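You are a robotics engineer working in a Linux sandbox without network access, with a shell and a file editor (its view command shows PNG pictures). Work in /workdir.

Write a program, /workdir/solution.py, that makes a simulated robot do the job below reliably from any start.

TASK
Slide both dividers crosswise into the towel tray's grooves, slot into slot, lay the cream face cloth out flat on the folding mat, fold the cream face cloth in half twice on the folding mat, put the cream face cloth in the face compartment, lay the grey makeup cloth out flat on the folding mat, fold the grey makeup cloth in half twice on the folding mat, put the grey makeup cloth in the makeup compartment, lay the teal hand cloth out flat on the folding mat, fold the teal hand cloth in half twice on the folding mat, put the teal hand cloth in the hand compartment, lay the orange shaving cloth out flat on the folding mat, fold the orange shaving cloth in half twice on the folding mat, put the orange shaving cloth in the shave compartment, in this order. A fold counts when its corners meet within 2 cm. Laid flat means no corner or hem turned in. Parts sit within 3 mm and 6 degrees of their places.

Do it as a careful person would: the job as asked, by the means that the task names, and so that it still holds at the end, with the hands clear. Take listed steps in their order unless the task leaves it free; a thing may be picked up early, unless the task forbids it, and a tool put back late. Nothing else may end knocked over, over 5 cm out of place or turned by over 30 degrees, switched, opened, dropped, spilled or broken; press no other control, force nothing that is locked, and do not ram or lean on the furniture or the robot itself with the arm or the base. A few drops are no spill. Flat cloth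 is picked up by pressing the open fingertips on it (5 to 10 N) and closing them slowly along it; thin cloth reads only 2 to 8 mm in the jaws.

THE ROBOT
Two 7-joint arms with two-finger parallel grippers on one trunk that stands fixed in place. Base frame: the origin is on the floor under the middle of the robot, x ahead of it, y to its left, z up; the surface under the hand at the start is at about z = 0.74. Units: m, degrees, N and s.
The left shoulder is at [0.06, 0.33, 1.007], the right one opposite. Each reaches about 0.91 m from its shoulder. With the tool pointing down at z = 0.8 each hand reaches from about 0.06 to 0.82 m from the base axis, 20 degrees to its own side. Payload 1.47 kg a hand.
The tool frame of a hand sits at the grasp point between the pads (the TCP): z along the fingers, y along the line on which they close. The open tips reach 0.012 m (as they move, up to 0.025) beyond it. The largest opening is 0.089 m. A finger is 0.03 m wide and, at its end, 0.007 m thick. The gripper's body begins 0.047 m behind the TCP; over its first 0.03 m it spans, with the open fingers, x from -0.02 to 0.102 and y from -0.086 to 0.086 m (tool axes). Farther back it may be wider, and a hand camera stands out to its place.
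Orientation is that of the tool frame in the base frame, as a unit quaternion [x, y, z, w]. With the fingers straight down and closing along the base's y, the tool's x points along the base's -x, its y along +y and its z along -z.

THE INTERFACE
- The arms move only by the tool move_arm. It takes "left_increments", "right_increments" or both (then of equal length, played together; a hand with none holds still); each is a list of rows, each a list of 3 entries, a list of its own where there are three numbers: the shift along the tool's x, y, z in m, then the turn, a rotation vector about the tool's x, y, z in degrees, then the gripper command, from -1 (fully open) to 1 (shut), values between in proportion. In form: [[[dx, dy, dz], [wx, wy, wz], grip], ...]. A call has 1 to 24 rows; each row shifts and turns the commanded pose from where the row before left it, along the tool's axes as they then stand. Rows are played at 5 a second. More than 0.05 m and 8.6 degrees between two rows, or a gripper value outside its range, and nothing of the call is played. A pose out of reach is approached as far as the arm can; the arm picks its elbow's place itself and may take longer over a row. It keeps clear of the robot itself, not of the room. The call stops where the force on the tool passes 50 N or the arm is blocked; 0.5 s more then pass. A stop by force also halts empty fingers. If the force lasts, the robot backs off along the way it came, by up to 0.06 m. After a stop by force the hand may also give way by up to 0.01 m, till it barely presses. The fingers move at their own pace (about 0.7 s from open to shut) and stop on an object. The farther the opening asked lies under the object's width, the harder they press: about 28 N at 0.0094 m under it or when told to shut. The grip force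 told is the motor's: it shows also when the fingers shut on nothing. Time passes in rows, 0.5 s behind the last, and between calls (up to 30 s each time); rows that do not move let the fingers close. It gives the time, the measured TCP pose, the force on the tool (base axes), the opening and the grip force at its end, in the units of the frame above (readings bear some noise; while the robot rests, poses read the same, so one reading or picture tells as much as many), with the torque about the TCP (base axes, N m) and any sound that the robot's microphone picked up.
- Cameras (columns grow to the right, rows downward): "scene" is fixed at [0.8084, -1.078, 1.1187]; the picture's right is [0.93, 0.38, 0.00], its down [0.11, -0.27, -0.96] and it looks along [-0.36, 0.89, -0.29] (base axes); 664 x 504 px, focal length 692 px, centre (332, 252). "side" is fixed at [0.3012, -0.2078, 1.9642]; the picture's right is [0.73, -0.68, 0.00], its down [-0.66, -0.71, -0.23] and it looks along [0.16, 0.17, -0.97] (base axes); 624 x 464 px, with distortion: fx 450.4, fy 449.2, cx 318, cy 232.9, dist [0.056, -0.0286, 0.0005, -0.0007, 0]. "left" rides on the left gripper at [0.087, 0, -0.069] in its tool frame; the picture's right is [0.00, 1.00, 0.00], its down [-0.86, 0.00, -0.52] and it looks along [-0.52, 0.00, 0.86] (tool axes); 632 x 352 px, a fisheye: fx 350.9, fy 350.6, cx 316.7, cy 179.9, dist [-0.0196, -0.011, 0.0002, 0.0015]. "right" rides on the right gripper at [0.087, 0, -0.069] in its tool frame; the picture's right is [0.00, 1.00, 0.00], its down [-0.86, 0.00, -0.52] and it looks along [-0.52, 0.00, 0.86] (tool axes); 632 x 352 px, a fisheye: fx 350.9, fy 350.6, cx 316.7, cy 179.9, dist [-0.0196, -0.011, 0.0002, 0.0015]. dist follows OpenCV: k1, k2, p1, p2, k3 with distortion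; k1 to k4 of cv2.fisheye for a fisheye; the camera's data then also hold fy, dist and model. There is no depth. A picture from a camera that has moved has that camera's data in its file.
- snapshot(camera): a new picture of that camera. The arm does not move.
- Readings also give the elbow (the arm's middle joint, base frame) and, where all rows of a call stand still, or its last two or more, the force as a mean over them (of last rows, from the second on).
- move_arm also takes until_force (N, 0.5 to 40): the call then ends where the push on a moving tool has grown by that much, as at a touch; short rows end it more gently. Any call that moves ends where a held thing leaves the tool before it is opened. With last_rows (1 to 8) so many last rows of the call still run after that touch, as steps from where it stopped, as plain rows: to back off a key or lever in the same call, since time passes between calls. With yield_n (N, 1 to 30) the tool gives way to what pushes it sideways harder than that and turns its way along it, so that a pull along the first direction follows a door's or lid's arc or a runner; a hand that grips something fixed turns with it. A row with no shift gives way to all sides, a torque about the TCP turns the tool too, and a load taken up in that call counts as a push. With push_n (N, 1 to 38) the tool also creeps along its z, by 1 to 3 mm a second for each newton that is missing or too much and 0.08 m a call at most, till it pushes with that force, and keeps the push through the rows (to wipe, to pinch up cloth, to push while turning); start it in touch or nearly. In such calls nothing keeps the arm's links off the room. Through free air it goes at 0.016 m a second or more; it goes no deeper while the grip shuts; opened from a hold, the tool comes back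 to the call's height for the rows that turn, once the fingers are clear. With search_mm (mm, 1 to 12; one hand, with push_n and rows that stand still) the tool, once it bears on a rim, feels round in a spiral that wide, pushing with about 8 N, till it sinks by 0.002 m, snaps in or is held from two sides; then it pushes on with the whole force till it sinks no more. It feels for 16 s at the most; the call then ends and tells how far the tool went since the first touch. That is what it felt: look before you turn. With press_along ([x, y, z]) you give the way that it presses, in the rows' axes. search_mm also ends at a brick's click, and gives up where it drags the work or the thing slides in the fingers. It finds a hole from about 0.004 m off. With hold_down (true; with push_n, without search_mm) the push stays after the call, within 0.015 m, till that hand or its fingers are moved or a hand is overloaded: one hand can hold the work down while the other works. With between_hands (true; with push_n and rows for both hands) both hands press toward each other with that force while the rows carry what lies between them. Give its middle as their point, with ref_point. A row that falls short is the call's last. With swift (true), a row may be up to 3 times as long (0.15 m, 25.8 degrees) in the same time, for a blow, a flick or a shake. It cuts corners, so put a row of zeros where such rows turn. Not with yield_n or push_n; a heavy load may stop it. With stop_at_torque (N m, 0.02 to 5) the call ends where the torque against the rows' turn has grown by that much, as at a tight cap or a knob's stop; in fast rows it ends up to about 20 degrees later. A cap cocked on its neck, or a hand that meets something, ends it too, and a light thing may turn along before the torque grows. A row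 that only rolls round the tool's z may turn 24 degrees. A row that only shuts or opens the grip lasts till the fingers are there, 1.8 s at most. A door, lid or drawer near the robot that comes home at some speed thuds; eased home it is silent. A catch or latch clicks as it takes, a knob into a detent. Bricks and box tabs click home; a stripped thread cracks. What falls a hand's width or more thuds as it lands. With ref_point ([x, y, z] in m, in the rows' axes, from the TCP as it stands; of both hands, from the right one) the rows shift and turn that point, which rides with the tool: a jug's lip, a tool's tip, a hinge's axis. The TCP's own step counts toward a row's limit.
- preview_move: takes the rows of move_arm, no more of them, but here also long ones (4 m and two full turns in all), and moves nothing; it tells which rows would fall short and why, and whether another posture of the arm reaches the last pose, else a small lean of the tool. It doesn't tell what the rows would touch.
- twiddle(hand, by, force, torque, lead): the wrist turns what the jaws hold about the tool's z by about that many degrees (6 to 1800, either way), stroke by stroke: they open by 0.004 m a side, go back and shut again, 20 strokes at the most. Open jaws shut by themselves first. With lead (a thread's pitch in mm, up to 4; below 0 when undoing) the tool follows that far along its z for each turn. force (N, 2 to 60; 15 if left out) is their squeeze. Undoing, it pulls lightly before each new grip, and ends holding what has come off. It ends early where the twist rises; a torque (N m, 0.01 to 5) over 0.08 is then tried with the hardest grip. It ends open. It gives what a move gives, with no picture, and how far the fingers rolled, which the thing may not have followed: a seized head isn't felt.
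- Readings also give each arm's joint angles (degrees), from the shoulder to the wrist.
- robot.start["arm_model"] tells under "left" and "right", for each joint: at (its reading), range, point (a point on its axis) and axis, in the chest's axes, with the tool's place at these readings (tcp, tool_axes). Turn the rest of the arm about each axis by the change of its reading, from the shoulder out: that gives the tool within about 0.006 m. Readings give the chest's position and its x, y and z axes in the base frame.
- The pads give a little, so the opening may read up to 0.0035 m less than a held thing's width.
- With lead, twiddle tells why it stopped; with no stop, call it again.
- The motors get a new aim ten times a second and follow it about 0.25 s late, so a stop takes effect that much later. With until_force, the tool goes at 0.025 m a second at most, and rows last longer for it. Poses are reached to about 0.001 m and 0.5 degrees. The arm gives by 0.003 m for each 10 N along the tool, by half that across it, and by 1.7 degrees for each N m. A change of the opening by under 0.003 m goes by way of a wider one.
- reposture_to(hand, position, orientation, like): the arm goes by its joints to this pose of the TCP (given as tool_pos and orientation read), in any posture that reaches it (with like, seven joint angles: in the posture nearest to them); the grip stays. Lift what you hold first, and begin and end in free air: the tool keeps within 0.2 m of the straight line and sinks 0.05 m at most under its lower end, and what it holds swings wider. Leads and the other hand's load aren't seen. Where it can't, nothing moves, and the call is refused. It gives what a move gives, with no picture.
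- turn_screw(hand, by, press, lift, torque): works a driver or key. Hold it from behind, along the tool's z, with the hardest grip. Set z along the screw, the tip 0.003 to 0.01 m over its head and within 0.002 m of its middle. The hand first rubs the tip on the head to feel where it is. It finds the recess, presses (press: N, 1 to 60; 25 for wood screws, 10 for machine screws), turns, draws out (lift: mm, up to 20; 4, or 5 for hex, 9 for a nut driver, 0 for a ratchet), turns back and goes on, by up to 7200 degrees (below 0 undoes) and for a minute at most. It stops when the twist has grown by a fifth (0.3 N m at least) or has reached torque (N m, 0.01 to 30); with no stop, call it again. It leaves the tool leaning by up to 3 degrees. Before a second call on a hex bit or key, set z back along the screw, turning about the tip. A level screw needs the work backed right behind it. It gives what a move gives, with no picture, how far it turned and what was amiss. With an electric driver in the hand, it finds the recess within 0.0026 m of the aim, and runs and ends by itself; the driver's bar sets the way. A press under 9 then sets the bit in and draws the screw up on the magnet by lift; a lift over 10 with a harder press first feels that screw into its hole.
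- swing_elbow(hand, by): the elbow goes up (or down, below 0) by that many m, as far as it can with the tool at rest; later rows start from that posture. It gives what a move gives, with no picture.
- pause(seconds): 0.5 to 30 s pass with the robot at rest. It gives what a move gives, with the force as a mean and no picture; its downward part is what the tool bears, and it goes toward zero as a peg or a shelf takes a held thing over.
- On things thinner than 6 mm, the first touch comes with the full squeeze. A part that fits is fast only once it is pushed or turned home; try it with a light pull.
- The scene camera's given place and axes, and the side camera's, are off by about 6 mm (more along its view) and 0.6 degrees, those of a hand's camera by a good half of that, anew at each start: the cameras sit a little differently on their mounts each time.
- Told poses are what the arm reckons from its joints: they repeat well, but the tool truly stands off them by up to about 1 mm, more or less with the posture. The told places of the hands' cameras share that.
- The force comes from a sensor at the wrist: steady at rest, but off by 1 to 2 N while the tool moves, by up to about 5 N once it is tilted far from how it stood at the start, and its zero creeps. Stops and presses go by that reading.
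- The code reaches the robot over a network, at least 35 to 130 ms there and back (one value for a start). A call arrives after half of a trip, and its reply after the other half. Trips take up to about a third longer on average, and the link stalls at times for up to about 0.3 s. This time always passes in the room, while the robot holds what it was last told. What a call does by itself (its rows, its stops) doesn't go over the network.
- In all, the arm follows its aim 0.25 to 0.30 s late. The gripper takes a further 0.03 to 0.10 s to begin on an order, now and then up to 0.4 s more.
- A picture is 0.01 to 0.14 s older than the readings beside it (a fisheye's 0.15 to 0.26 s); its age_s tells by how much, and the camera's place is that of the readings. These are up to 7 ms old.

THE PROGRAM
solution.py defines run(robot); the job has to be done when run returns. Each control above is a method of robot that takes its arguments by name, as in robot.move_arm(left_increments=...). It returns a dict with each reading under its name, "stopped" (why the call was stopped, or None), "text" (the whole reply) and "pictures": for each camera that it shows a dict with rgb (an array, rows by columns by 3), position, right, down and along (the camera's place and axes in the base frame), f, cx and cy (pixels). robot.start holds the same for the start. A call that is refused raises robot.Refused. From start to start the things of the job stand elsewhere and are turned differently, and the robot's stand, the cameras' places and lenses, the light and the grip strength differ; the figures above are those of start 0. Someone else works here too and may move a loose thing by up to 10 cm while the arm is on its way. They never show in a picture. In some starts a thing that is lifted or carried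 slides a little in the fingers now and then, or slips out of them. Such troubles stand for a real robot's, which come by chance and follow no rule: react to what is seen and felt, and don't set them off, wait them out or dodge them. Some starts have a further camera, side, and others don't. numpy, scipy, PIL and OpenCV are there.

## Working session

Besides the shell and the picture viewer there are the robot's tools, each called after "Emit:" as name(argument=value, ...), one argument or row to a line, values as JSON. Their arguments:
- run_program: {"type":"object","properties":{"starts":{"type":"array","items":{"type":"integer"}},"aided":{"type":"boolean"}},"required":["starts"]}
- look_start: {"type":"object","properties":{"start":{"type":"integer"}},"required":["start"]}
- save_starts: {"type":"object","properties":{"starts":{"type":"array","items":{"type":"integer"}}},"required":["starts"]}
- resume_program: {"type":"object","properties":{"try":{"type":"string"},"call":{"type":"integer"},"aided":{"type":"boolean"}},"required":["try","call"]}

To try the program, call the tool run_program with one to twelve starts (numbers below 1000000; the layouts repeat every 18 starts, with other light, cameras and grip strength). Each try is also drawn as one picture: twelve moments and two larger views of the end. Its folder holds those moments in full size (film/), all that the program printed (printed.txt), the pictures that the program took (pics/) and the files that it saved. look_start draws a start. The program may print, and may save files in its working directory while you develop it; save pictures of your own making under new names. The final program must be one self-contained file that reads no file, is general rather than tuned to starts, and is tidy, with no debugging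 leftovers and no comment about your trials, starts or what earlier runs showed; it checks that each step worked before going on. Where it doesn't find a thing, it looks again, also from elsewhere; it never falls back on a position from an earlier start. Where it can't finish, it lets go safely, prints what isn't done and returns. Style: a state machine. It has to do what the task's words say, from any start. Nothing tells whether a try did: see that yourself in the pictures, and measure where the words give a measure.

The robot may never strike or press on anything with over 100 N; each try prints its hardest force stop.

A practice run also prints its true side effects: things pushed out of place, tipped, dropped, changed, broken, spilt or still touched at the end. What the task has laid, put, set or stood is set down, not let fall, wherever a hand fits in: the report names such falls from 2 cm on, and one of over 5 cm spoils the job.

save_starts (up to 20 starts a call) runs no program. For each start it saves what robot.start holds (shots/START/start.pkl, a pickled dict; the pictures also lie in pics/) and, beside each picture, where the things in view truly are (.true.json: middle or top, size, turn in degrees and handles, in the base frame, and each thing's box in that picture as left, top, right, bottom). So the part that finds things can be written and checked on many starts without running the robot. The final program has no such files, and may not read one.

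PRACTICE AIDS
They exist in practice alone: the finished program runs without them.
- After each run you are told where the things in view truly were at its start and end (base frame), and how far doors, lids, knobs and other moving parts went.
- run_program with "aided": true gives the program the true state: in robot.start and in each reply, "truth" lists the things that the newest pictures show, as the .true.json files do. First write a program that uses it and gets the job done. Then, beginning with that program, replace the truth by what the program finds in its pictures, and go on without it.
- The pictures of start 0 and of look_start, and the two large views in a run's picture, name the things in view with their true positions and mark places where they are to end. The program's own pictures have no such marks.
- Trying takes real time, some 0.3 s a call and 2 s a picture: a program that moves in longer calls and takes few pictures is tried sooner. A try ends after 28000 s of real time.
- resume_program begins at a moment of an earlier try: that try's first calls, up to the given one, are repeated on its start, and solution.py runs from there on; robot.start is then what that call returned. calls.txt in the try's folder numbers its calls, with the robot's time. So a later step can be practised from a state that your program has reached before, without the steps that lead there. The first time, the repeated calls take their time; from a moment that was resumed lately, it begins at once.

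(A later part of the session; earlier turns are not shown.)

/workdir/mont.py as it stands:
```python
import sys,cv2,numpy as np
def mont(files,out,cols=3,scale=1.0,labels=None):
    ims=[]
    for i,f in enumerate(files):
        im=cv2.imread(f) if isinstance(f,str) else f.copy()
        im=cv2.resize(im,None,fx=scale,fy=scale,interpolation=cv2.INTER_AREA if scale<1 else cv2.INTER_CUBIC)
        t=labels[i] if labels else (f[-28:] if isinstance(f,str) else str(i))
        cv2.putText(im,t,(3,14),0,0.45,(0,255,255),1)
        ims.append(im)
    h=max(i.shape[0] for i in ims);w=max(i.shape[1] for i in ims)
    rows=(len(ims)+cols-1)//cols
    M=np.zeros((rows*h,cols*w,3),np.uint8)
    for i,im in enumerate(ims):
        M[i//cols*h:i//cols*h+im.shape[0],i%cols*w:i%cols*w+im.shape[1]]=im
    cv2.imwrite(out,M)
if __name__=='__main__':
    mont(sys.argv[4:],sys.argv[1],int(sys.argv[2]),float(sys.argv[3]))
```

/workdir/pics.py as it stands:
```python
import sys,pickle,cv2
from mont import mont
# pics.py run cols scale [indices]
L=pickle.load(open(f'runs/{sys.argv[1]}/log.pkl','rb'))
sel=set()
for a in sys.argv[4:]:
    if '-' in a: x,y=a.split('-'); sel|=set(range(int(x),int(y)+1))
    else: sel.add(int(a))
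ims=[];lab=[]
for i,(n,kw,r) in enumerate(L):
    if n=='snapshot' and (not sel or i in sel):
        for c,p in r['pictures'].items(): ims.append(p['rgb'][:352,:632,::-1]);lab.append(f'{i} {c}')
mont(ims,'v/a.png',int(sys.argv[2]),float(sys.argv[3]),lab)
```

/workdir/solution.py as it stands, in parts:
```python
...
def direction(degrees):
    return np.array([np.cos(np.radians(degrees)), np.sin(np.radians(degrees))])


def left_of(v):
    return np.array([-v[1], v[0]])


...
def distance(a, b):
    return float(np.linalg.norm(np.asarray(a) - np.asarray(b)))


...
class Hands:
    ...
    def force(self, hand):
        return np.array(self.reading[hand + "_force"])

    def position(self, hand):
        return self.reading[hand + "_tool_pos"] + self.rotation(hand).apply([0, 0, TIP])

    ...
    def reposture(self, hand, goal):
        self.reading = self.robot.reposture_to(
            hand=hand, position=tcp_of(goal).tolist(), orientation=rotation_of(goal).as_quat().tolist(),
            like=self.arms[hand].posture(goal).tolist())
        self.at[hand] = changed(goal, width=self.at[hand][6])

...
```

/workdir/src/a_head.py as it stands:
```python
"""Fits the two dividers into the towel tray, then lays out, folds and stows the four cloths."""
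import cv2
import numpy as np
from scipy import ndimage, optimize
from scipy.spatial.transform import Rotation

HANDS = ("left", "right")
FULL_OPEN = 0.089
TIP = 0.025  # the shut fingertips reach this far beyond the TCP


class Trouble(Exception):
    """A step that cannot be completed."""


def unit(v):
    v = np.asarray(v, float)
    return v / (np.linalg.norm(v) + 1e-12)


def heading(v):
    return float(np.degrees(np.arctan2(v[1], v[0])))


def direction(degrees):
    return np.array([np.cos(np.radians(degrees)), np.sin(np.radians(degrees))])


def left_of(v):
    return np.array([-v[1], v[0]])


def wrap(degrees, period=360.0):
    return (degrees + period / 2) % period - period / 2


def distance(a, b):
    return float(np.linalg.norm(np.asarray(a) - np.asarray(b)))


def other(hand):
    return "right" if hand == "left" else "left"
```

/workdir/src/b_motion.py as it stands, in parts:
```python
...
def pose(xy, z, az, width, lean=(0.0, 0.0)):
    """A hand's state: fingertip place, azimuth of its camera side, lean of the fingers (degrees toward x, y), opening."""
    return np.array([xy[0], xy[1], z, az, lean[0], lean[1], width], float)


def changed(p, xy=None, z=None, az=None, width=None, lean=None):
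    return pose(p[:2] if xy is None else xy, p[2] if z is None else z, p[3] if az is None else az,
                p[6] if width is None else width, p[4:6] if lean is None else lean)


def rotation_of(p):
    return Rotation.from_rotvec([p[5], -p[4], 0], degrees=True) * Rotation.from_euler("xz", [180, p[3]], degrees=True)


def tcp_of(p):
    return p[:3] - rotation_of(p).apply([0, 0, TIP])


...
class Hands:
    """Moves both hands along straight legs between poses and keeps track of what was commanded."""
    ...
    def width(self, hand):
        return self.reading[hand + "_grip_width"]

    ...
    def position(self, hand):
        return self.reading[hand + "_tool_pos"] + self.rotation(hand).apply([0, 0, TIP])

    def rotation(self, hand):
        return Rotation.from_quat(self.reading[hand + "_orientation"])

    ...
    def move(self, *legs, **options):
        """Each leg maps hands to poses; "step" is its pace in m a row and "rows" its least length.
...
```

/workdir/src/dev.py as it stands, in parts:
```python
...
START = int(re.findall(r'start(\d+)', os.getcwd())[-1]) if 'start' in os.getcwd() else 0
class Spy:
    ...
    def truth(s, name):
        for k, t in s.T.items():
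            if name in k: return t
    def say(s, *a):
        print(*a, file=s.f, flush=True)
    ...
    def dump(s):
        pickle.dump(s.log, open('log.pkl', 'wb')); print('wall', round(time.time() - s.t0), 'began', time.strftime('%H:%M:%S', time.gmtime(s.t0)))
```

View /workdir/v/a.png

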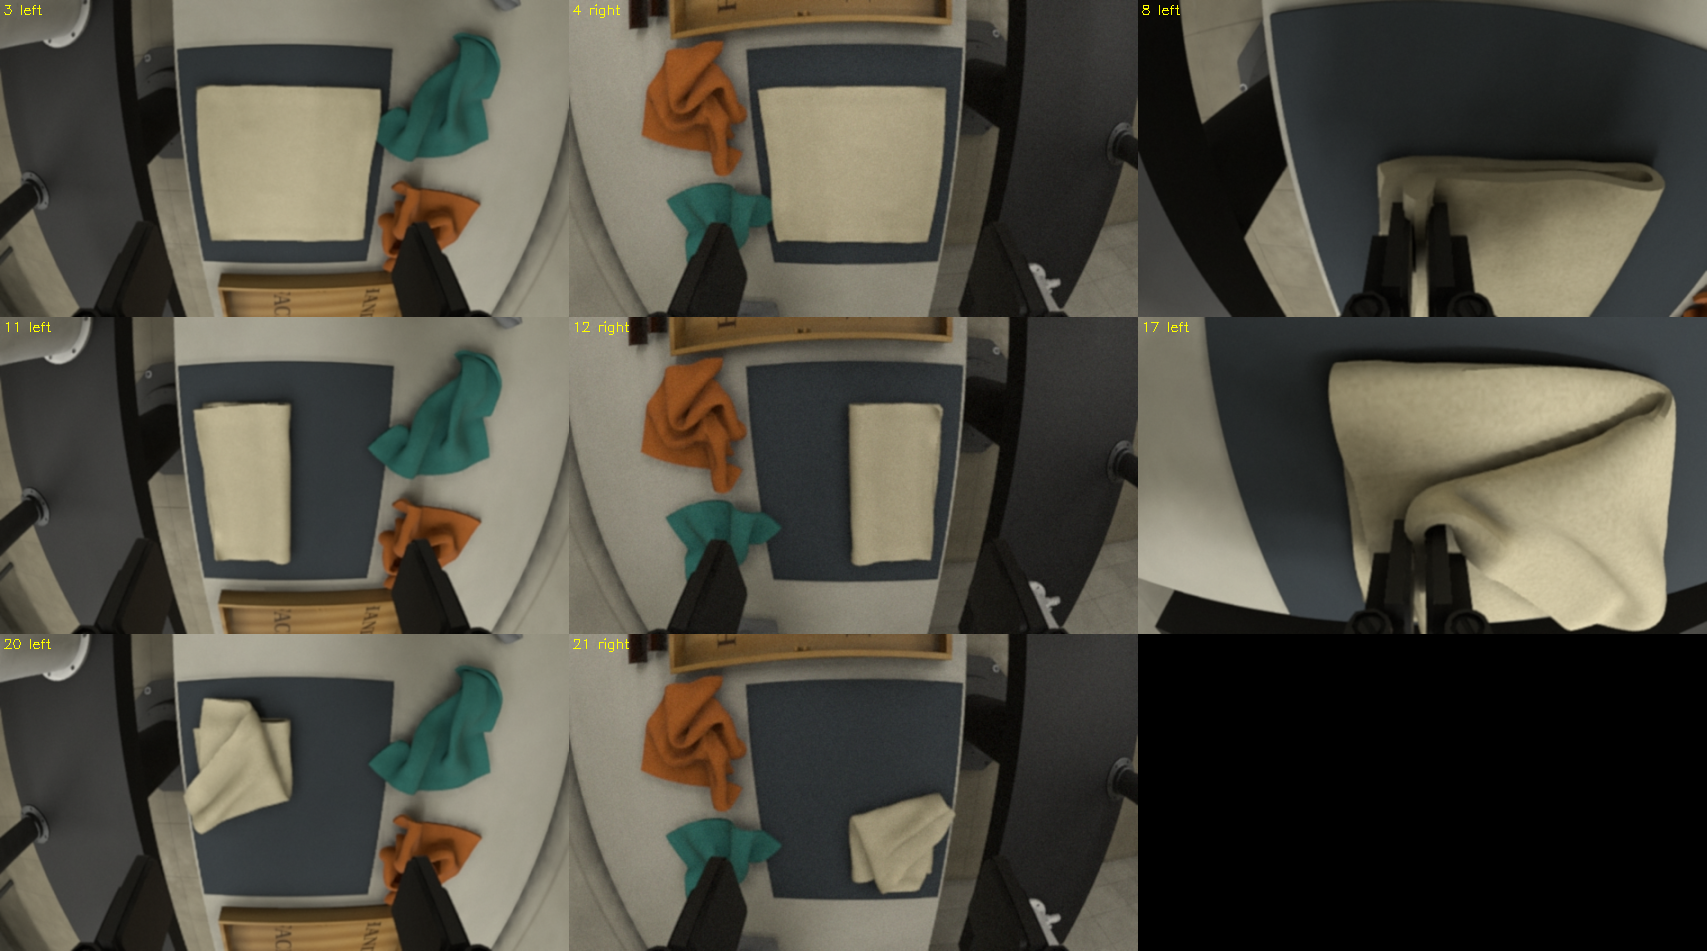

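```bash
cd /workdir
sed -n 26,42p runs/006_start0/calls.txt | tr '\n' ';'
python3 - <<'E'
s=open('src/b_motion.py').read()
s=s.replace('''def tcp_of(p):
    return p[:3] - rotation_of(p).apply([0, 0, TIP])
''','''def tip_reach(width):
    """How far the fingertips stand beyond the TCP; they swing on links of 55 mm."""
    return np.sqrt(0.055 ** 2 - (width / 2 - 0.009) ** 2) - 0.030


def tcp_of(p):
    return p[:3] - rotation_of(p).apply([0, 0, tip_reach(p[6])])
''')
s=s.replace("self.rotation(hand).apply([0, 0, TIP])","self.rotation(hand).apply([0, 0, tip_reach(self.width(hand))])")
open('src/b_motion.py','w').write(s)
s=open('src/a_head.py').read()
s=s.replace("TIP = 0.025  # the shut fingertips reach this far beyond the TCP\n","")
open('src/a_head.py','w').write(s)
E
cat > src/p5.py <<'E'
def run(robot):
    S = Spy(robot)
    try: main(S)
    finally: S.dump()
ZM=0.743
def main(S):
    V=int(open('/workdir/counter').read()); open('/workdir/counter','w').write(str(V+1))
    H=Hands(S)
    # inner pad depth, outer pad offset, height step, fixed-inner share
    VAR,F=[(dict(left=(0.04,0.008,0.005,1),right=(0.028,0.008,0.007,1)),7),(dict(left=(0.07,-0.015,0.0,0),right=(0.05,0.008,0.0,1)),20)][V]
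    def corners(tag=''):
        t=S.truth('cream'); print('   TRUTH',tag,t['own_corners'],t['lies_open'],t['top_z'],H.width('left'),H.width('right')); return np.array(t['own_corners'])[:,:2], np.array(t['centre'][:2])
    def snap(): S.snapshot(camera='left');S.snapshot(camera='right')
    E=dict(left=(np.array([0.335,0.178]),np.array([0,-1.]),-180),right=(np.array([0.335,-0.077]),np.array([0,1.]),180))
    def at(h,f,dz=0):
        e,u,az=E[h]; a,o,st,k=VAR[h]; w0=a+o; w=w0*f; ww=max(w,0.012)
        th=np.arcsin(st/(ww+0.007))
        return pose(e+u*((a-w0/2)*(1-k)+k*(a-ww/2)),ZM+(st/2 if st else 0.004)+dz,az,w,u*np.degrees(th))
    H.move({h:changed(H.at[h],az=0) for h in HANDS},{h:changed(H.at[h],xy=H.at[h][:2]-E[h][1]*0.06,az=E[h][2]/3) for h in HANDS},{h:changed(H.at[h],xy=H.at[h][:2]-E[h][1]*0.06,az=E[h][2]) for h in HANDS},{h:at(h,1,0.06) for h in HANDS},dict({h:at(h,1,0.004) for h in HANDS},step=0.02),swift=True)
    H.move(dict({h:H.at[h] for h in HANDS},rows=5),push_n=F); snap()
    for fs in ([0.9,0.8,0.7,0.6,0.5],[0.4,0.3,0.15,0,0,0,0]):
        off={h:H.at[h][2]-at(h,fs[0]+0.1)[2] for h in HANDS}
        H.move(*[{h:at(h,f,off[h]) for h in HANDS} for f in fs],push_n=F); snap(); corners()
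    H.move({h:changed(H.at[h],z=ZM+0.07,xy=H.at[h][:2]+0.01*E[h][1]) for h in HANDS}); snap(); corners('up')
E
echo 0 > counter; cat src/a_head.py src/b_motion.py src/dev.py src/p5.py > solution.py
```

```text
26 48.0 s snapshot;27 50.7 s move_arm;28 52.9 s move_arm;29 55.7 s move_arm;30 57.9 s move_arm;31 58.0 s snapshot;32 58.3 s snapshot;33 60.5 s move_arm;34 63.4 s move_arm;35 66.6 s move_arm;36 66.7 s snapshot;37 69.2 s move_arm;38 71.1 s move_arm;39 71.2 s snapshot;40 71.3 s snapshot;41 72.8 s move_arm;42 75.4 s move_arm;
```

Emit:
resume_program(
  try="006_start0",
  call=38,
  aided=true,
)

```text
start 0: the program ran to its end; ended at 84 s after 13 calls; force stops 0; side effects: spa face is still touched; picture: runs/008_start0/film.png
truly, at the start (base frame, m): short tray divider middle [0.695, -0.37, 0.766], turned -90.0 degrees; long tray divider middle [0.735, -0.37, 0.766], turned -90.0 degrees; cream face cloth middle [0.365, 0.347, 0.758], its own corners [[0.293, 0.293, 0.743], [0.389, 0.271, 0.744], [0.455, 0.288, 0.743], [0.33, 0.472, 0.748]], 40% lying open; folding mat top [0.415, 0.05, 0.743], turned -90.0 degrees; face compartment top [0.389, -0.255, 0.745], turned -90.0 degrees; grey makeup cloth middle [0.69, 0.414, 0.76], its own corners [[0.758, 0.331, 0.743], [0.731, 0.436, 0.743], [0.71, 0.511, 0.746], [0.582, 0.347, 0.749]], 35% lying open; makeup compartment top [0.389, -0.426, 0.745], turned -90.0 degrees; teal hand cloth middle [0.663, 0.178, 0.758], its own corners [[0.659, 0.261, 0.747], [0.713, 0.177, 0.743], [0.532, 0.115, 0.747], [0.755, 0.107, 0.745]], 39% lying open; hand compartment top [0.57, -0.255, 0.745], turned -90.0 degrees; orange shaving cloth middle [0.646, -0.061, 0.759], its own corners [[0.585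, 0.019, 0.743], [0.601, -0.076, 0.743], [0.6, -0.151, 0.745], [0.772, -0.018, 0.749]], 39% lying open; shave compartment top [0.57, -0.426, 0.745], turned -90.0 degrees; bamboo towel tray middle [0.48, -0.34, 0.76], turned -90.0 degrees
truly, at the end (base frame, m): short tray divider middle [0.695, -0.37, 0.766], turned -90.0 degrees; long tray divider middle [0.735, -0.37, 0.766], turned -90.0 degrees; cream face cloth middle [0.352, 0.049, 0.792], its own corners [[0.305, -0.057, 0.82], [0.305, -0.051, 0.839], [0.29, 0.141, 0.828], [0.306, 0.141, 0.809]], 38% lying open; folding mat top [0.415, 0.05, 0.743], turned -90.0 degrees; face compartment top [0.389, -0.255, 0.745], turned -90.0 degrees; grey makeup cloth middle [0.69, 0.414, 0.76], its own corners [[0.758, 0.331, 0.743], [0.731, 0.436, 0.743], [0.71, 0.511, 0.746], [0.582, 0.347, 0.749]], 35% lying open; makeup compartment top [0.389, -0.426, 0.745], turned -90.0 degrees; teal hand cloth middle [0.663, 0.178, 0.758], its own corners [[0.659, 0.261, 0.747], [0.713, 0.177, 0.743], [0.533, 0.115, 0.748], [0.755, 0.107, 0.745]], 39% lying open; hand compartment top [0.57, -0.255, 0.745], turned -90.0 degrees; orange shaving cloth middle [0.646, -0.061, 0.759], its own corners [[0.585, 0.019, 0.743], [0.601, -0.076, 0.743], [0.6, -0.151, 0.745], [0.772, -0.018, 0.749]], 39% lying open; shave compartment top [0.57, -0.426, 0.745], turned -90.0 degrees; bamboo towel tray middle [0.48, -0.34, 0.76], turned -90.0 degrees
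   TRUTH  [[0.304, -0.07, 0.758], [0.305, -0.067, 0.773], [0.294, 0.169, 0.762], [0.306, 0.165, 0.751]] 0.46 0.773 0.0235 0.018
   TRUTH  [[0.306, -0.068, 0.755], [0.306, -0.061, 0.774], [0.294, 0.152, 0.763], [0.307, 0.145, 0.745]] 0.44 0.774 0.0084 0.0093
   TRUTH up [[0.305, -0.057, 0.82], [0.305, -0.051, 0.839], [0.29, 0.141, 0.828], [0.306, 0.141, 0.809]] 0.38 0.839 0.0081 0.0087
wall 45 began 15:18:13
```

Emit:
resume_program(
  try="006_start0",
  call=38,
  aided=true,
)

```text
start 0: the program ran to its end; ended at 84 s after 13 calls; force stops 0; side effects: spa face is still touched; picture: runs/009_start0/film.png
truly, at the start (base frame, m): short tray divider middle [0.695, -0.37, 0.766], turned -90.0 degrees; long tray divider middle [0.735, -0.37, 0.766], turned -90.0 degrees; cream face cloth middle [0.365, 0.347, 0.758], its own corners [[0.293, 0.293, 0.743], [0.389, 0.271, 0.744], [0.455, 0.288, 0.743], [0.33, 0.472, 0.748]], 40% lying open; folding mat top [0.415, 0.05, 0.743], turned -90.0 degrees; face compartment top [0.389, -0.255, 0.745], turned -90.0 degrees; grey makeup cloth middle [0.69, 0.414, 0.76], its own corners [[0.758, 0.331, 0.743], [0.731, 0.436, 0.743], [0.71, 0.511, 0.746], [0.582, 0.347, 0.749]], 35% lying open; makeup compartment top [0.389, -0.426, 0.745], turned -90.0 degrees; teal hand cloth middle [0.663, 0.178, 0.758], its own corners [[0.659, 0.261, 0.747], [0.713, 0.177, 0.743], [0.532, 0.115, 0.747], [0.755, 0.107, 0.745]], 39% lying open; hand compartment top [0.57, -0.255, 0.745], turned -90.0 degrees; orange shaving cloth middle [0.646, -0.061, 0.759], its own corners [[0.585, 0.019, 0.743], [0.601, -0.076, 0.743], [0.6, -0.151, 0.745], [0.772, -0.018, 0.749]], 39% lying open; shave compartment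 top [0.57, -0.426, 0.745], turned -90.0 degrees; bamboo towel tray middle [0.48, -0.34, 0.76], turned -90.0 degrees
truly, at the end (base frame, m): short tray divider middle [0.695, -0.37, 0.766], turned -90.0 degrees; long tray divider middle [0.735, -0.37, 0.766], turned -90.0 degrees; cream face cloth middle [0.353, 0.055, 0.784], its own corners [[0.3, -0.028, 0.812], [0.303, -0.035, 0.826], [0.294, 0.142, 0.791], [0.304, 0.177, 0.753]], 38% lying open; folding mat top [0.415, 0.05, 0.743], turned -90.0 degrees; face compartment top [0.389, -0.255, 0.745], turned -90.0 degrees; grey makeup cloth middle [0.69, 0.414, 0.76], its own corners [[0.758, 0.331, 0.743], [0.731, 0.436, 0.743], [0.71, 0.511, 0.746], [0.582, 0.347, 0.749]], 35% lying open; makeup compartment top [0.389, -0.426, 0.745], turned -90.0 degrees; teal hand cloth middle [0.663, 0.178, 0.758], its own corners [[0.659, 0.261, 0.747], [0.713, 0.177, 0.743], [0.533, 0.115, 0.748], [0.755, 0.107, 0.745]], 39% lying open; hand compartment top [0.57, -0.255, 0.745], turned -90.0 degrees; orange shaving cloth middle [0.646, -0.061, 0.759], its own corners [[0.585, 0.019, 0.743], [0.601, -0.076, 0.743], [0.6, -0.151, 0.745], [0.772, -0.018, 0.749]], 39% lying open; shave compartment top [0.57, -0.426, 0.745], turned -90.0 degrees; bamboo towel tray middle [0.48, -0.34, 0.76], turned -90.0 degrees
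   TRUTH  [[0.3, -0.05, 0.748], [0.3, -0.055, 0.763], [0.298, 0.164, 0.756], [0.305, 0.174, 0.755]] 0.45 0.773 0.0307 0.0319
   TRUTH  [[0.301, -0.039, 0.752], [0.303, -0.044, 0.766], [0.298, 0.156, 0.755], [0.305, 0.174, 0.756]] 0.43 0.776 0.0075 0.0099
   TRUTH up [[0.3, -0.028, 0.812], [0.303, -0.035, 0.826], [0.294, 0.142, 0.791], [0.304, 0.177, 0.753]] 0.38 0.838 0.0043 0.0084
wall 40 began 15:19:35
```

```bash
cd /workdir; python3 pics.py 008_start0 4 0.65
```

```text
(no output)
```

View /workdir/v/a.png

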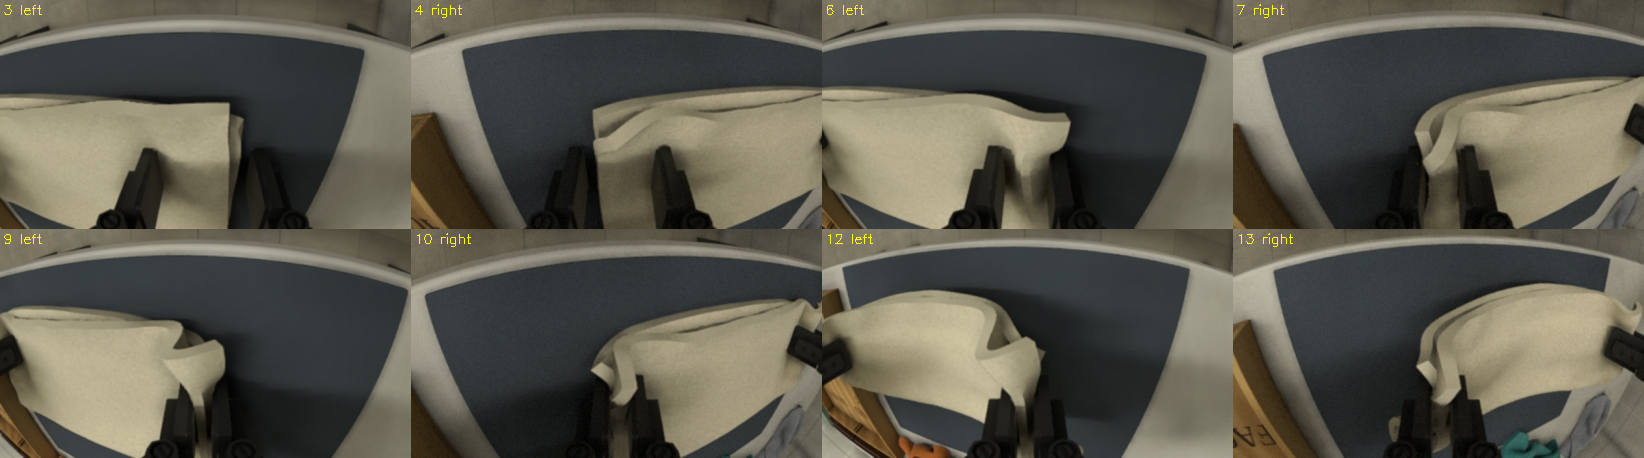

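```bash
cd /workdir
cat > src/c_vision.py <<'E'
# ---------------------------------------------------------------- cameras

class View:
    """A picture of a hand camera, with a correction of the camera's seat on its mount."""

    def __init__(self, picture, mount=np.zeros(6)):
        self.picture = picture
        self.rgb = picture["rgb"].astype(np.float32)
        axes = Rotation.from_matrix(np.column_stack([picture[k] for k in ("right", "down", "along")]))
        self.place = picture["position"] + axes.apply(mount[:3])
        self.axes = (axes * Rotation.from_rotvec(mount[3:])).as_matrix()
        self.focal = np.array([picture["f"], picture["fy"]])
        self.centre = np.array([picture["cx"], picture["cy"]])

    def bend(self, angle):
        return angle * np.polyval(np.r_[self.picture["dist"][::-1], 1], angle ** 2)

    def pixels(self, points):
        local = (np.asarray(points) - self.place) @ self.axes
        radius = np.hypot(local[..., 0], local[..., 1]) + 1e-12
        angle = np.minimum(np.arctan2(radius, local[..., 2]), 1.4)
        return local[..., :2] * (self.bend(angle) / radius)[..., None] * self.focal + self.centre

    def rays(self, pixels):
        flat = (np.asarray(pixels) - self.centre) / self.focal
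        bent = np.linalg.norm(flat, axis=-1) + 1e-12
        angle = bent
        for _ in range(8):
            angle = angle + bent - self.bend(angle)
        return np.concatenate([flat * (np.sin(angle) / bent)[..., None], np.cos(angle)[..., None]], -1) @ self.axes.T

    def on_plane(self, pixels, z):
        rays = self.rays(pixels)
        return self.place[:2] + rays[..., :2] * ((z - self.place[2]) / rays[..., 2])[..., None]

    def sample(self, points, image=None):
        """The picture's values at an array (rows, columns, 3) of points; NaN outside the picture."""
        where = self.pixels(points).astype(np.float32)
        return cv2.remap(self.rgb if image is None else image, where[..., 0], where[..., 1], cv2.INTER_LINEAR,
                         borderValue=(np.nan,) * 3)


class Grid:
    """A level raster: rows run along x and columns along y."""

    def __init__(self, centre, half, z, cell=0.001):
        self.origin, self.cell, self.z = np.asarray(centre) - half, cell, z
        shape = np.round(2 * np.broadcast_to(half, 2) / cell).astype(int)
        self.xy = self.origin + np.stack(np.indices(shape), -1) * cell
        self.points = np.dstack([self.xy, np.full(shape, z)])

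    def outline(self, mask):
        """The border of a mask's largest part, as points in counter-clockwise order."""
        contours = cv2.findContours(mask.astype(np.uint8), cv2.RETR_EXTERNAL, cv2.CHAIN_APPROX_NONE)[0]
        points = self.origin + max(contours, key=cv2.contourArea)[:, 0, ::-1] * self.cell
        return points if cv2.contourArea(points.astype(np.float32), True) > 0 else points[::-1]


E
cat > lib.py <<'E'
import glob,pickle,json
exec(''.join(open(f).read() for f in sorted(glob.glob('/workdir/src/[a-z]_*.py'))))
from mont import mont
def truth(s):
    T={}
    for f in glob.glob(f'/workdir/shots/{s%18}/pics/*.true.json'):
        for t in json.load(open(f))['things']: T[t['name']]=t
    return T
def load(r): return pickle.load(open(f'/workdir/runs/{r}/log.pkl','rb'))
def u8(a): return np.nan_to_num(a).clip(0,255).astype(np.uint8)[...,::-1].copy()
np.set_printoptions(precision=3,suppress=True,linewidth=200)
E
cat > t1.py <<'E'
from lib import *
ims=[]
for s in range(18):
    st=pickle.load(open(f'shots/{s}/start.pkl','rb')); T=truth(s); m=np.array(T['folding mat']['top'])
    v=View(st['pictures']['left'])
    def col(c,z,h=0.02): 
        a=v.sample(Grid(c,h,z).points).reshape(-1,3); return np.nanpercentile(a,70,axis=0)
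    w=col(m[:2]+[0.12,0.25],0.74,0.012)
    def f(c): l=np.log((c+4)/(w+4)); return np.stack([l.mean(-1),l[...,0]-l[...,1],(l[...,0]+l[...,1])/2-l[...,2]],-1)
    print(s,w.round(),'mat',f(col(m[:2]+[0.05,0.05],0.743)).round(2),*[f(col(T[n]['centre'][:2],0.77)).round(2) for n in T if 'cloth' in n])
    if s in (1,4,14):
        F=f(cv2.GaussianBlur(v.rgb,(0,0),1.0)); ims+=[u8(v.rgb),u8(np.dstack([128+F[...,2]*500]*3)),u8(np.dstack([128+F[...,1]*500]*3))]
mont(ims,'v/a.png',3,0.8)
E
python3 t1.py 2>/dev/null
```

```text
0 [142. 138. 122.] mat [-0.74 -0.11 -0.22] [0.1  0.03 0.11] [-1.21 -0.01 -0.02] [-0.48 -0.66 -0.36] [-0.71  0.53  0.86]
1 [159. 152. 127.] mat [-0.83 -0.1  -0.19] [-0.02  0.03  0.11] [-0.55 -0.02 -0.09] [-0.56 -0.69 -0.37] [-0.96  0.56  0.94]
2 [112. 106.  86.] mat [-0.59 -0.12 -0.23] [0.25 0.02 0.08] [-0.38 -0.03 -0.14] [-0.32 -0.67 -0.38] [-0.97  0.67  0.6 ]
3 [200. 190. 169.] mat [-0.84 -0.11 -0.19] [0.04 0.03 0.11] [-0.65 -0.02 -0.08] [-0.66 -0.64 -0.33] [-0.9   0.53  0.94]
4 [153. 156. 139.] mat [-0.88 -0.11 -0.19] [-0.    0.03  0.12] [-0.51 -0.03 -0.08] [-0.63 -0.67 -0.34] [-0.98  0.54  1.01]
5 [136. 135. 119.] mat [-0.84 -0.11 -0.19] [0.01 0.03 0.13] [-1.47 -0.02  0.  ] [-0.58 -0.66 -0.34] [-0.85  0.56  1.  ]
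6 [137. 136. 116.] mat [-0.73 -0.11 -0.22] [0.01 0.03 0.12] [-0.43 -0.03 -0.1 ] [-0.57 -0.72 -0.4 ] [-1.2   0.51  0.43]
7 [156. 141. 122.] mat [-0.78 -0.11 -0.2 ] [0.03 0.03 0.11] [-0.4  -0.02 -0.1 ] [-0.5  -0.66 -0.35] [-0.7   0.53  0.91]
8 [163. 151. 130.] mat [-0.88 -0.11 -0.2 ] [-0.09  0.04  0.13] [-0.92 -0.01 -0.06] [-0.62 -0.72 -0.39] [-1.55  0.03  0.01]
9 [139. 137. 124.] mat [-0.83 -0.11 -0.2 ] [-0.    0.03  0.13] [-1.4  -0.01 -0.02] [-0.68 -0.67 -0.36] [-0.93  0.55  0.95]
10 [173. 161. 139.] mat [-0.76 -0.11 -0.2 ] [0.04 0.02 0.11] [-1.46 -0.   -0.01] [-0.47 -0.66 -0.35] [-0.46  0.48  0.83]
11 [154. 155. 148.] mat [-0.78 -0.11 -0.2 ] [0.02 0.03 0.12] [-1.27  0.   -0.03] [-0.66 -0.71 -0.37] [-0.7   0.53  0.88]
12 [142. 136. 116.] mat [-0.75 -0.11 -0.21] [0.02 0.03 0.11] [-0.3  -0.02 -0.1 ] [-0.51 -0.64 -0.35] [-0.75  0.52  0.88]
13 [179. 172. 156.] mat [-0.82 -0.11 -0.19] [-0.01  0.03  0.12] [-0.55 -0.02 -0.1 ] [-0.57 -0.64 -0.33] [-0.75  0.52  0.87]
14 [148. 144. 127.] mat [-0.78 -0.12 -0.22] [0.07 0.02 0.11] [-0.94 -0.03 -0.09] [-0.55 -0.69 -0.37] [-0.73  0.52  0.86]
15 [165. 156. 135.] mat [-0.74 -0.11 -0.2 ] [0.13 0.03 0.11] [-1.41 -0.02  0.01] [-0.5  -0.65 -0.34] [-0.65  0.51  0.86]
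16 [138. 125. 103.] mat [-0.6  -0.12 -0.23] [0.16 0.02 0.09] [-0.32 -0.03 -0.13] [-0.38 -0.66 -0.37] [-0.55  0.52  0.9 ]
17 [172. 162. 135.] mat [-0.76 -0.11 -0.21] [0.06 0.03 0.11] [-0.62 -0.01 -0.1 ] [-0.55 -0.63 -0.34] [-0.66  0.52  0.91]
```

View /workdir/v/a.png

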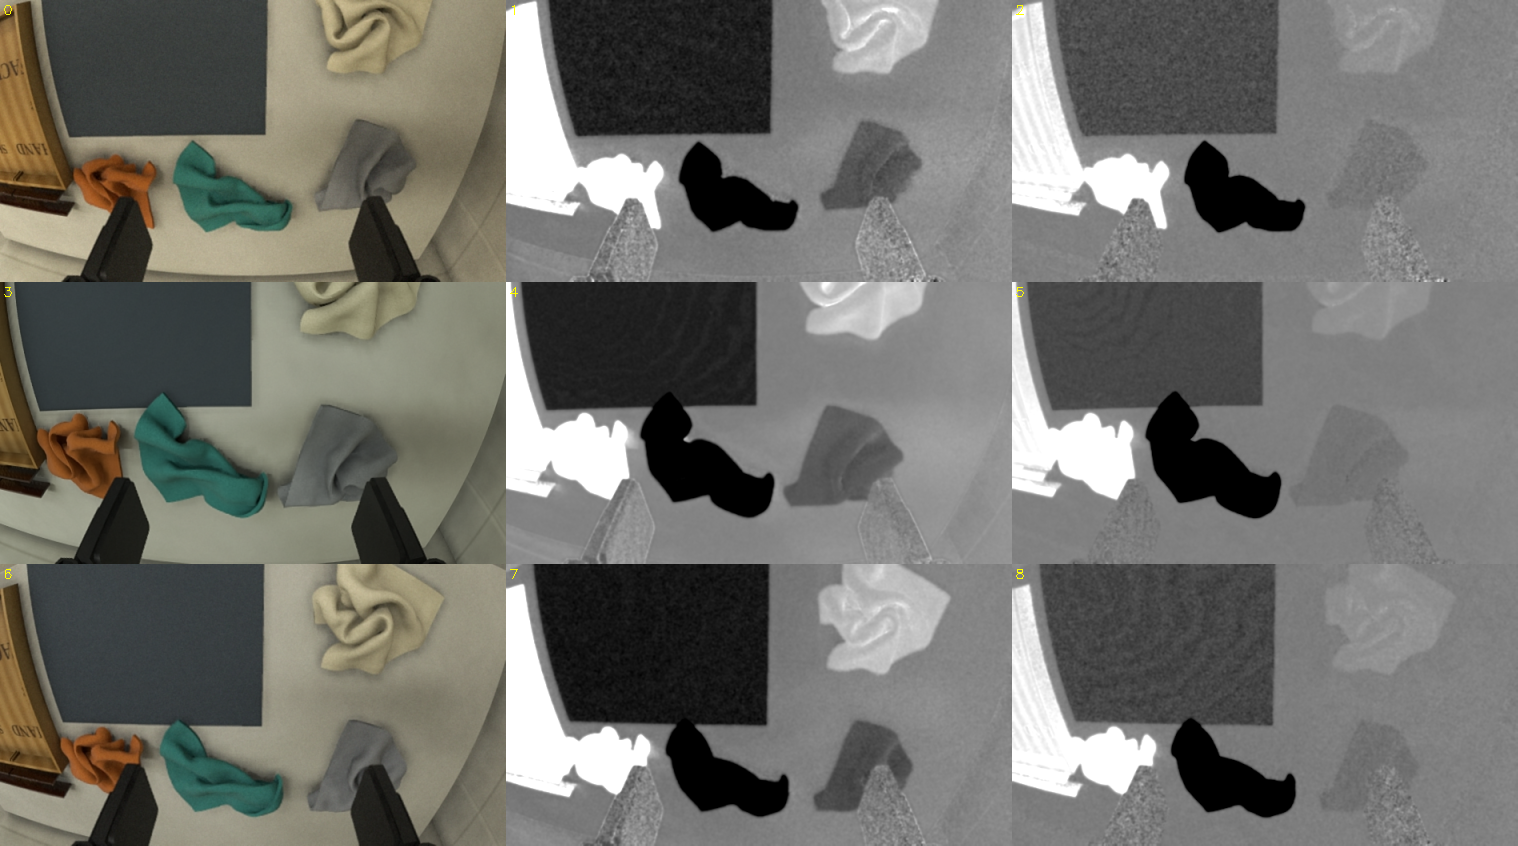

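```bash
cd /workdir
cat > src/p6.py <<'E'
def run(robot):
    S = Spy(robot)
    try: main(S)
    finally: S.dump()
ZM=0.743
def main(S):
    H=Hands(S)
    mat=np.array(S.truth('folding mat')['top'][:2]); tray=mat+[0.065,-0.39]
    def snap(*hs):
        for h in hs: S.snapshot(camera=h)
    def R(*a,**k): return dict(right=pose(*a),**k)
    H.reposture('right',pose([0.50,-0.33],1.17,0,0.089,(28,0))); H.reposture('left',pose([0.50,0.25],1.17,0,0.089,(28,0)))
    snap(*HANDS)
    H.move(dict(left=pose(mat+[0,0.125],ZM+0.335,90,0.089,(0,8)),right=pose(mat+[0,-0.125],ZM+0.335,-90,0.089,(0,-8))),dict(left=pose(mat+[0,0.125],ZM+0.335,90,0.089,(0,8)),rows=2),swift=True); snap(*HANDS)
    H.move(dict(left=pose(mat+[0,0.05],ZM+0.15,90,0.089,(0,8))))
    for az in (-90,0,90,180):
        d=direction(az); H.move(R(tray-0.02*d,1.03,az,0.089,d*25),R(tray-0.02*d,1.03,az,0.089,d*25,rows=2),swift=True); snap('right')
    snap('left')
    H.move(R(tray+[0.17,0],0.83,180,0.089,(0,0)),swift=True); snap('right')
    H.move(R(tray+[0.18,0],0.795,180,0.089,(0,0))); snap('right')
    H.move(R(tray+[0.18,0],0.9,180,0.089,(0,0)))
    H.move(dict(left=pose(tray+[0,0.27],0.9,90,0.089,(0,-25))),swift=True)
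    for k,name in enumerate(('short','long')):
        c=np.array(S.truth(name)['centre'][:2])
        r=distance(c,H.arms['right'].shoulder); ln=np.array([np.degrees(max(0,r-0.712)/0.26),0])
        H.move(R(c+[0,0.04],0.98,-90,0.089,ln*2+[10,-22]),R(c+[0,0.04],0.98,-90,0.089,ln*2+[10,-22],rows=2),swift=True); snap('right')
        off=0.025*k; g=c+[0,off]
        H.move(R(g,0.83,-90,0.03,ln),swift=True); snap('right')
        H.move(R(g,0.768,-90,0.03,ln,step=0.005),until_force=5); snap('right')
        H.move(dict(right=changed(H.at['right'],width=0),rows=2))
        H.move(R(g,0.80,-90,0,ln,step=0.01),R(g,0.86,-90,0,ln)); snap('right')
        az=-90+90*k; d=direction(az); n=left_of(d); t=tray-off*d
        H.move(R(t,0.86,az,0),R(t,0.815,az,0),R(t,0.815,az,0,rows=2)); snap(*HANDS); S.say('TRUTH',S.truth(name))
        offs=[(3,0),(0,4),(0,2.5),(1.5,0),(0,1.5),(0,0)] if START%2 else [(0,10),(0,-3),(-2,0),(0,-2),(-1,0),(0,-1),(0,0)]
        for a,b in offs:
            q=t+(a*d+b*n)/1000
            H.move(dict(right=changed(H.at['right'],z=0.812),step=0.01),R(q,0.812,az,0,rows=2))
            H.move(R(q,0.765,az,0,step=0.003),until_force=5)
            S.say('OFF',name,a,b,(H.position('right')[:2]-t).round(4),H.position('right')[2].round(4),H.force('right'),H.reading['right_ft_torque'],S.truth(name)['centre'],S.truth(name)['tilt'],S.truth(name)['yaw'])
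        snap(*HANDS)
        H.move(dict(right=changed(H.at['right'],width=0.03),rows=2),dict(right=changed(H.at['right'],width=0.03,z=0.88)))
    H.move(R(tray-[0.02,0],1.03,0,0.089,(25,0)),R(tray-[0.02,0],1.03,0,0.089,(25,0),rows=2),swift=True); snap(*HANDS)
E
cat src/[a-z]_*.py src/dev.py src/p6.py > solution.py
```

```text
(no output)
```

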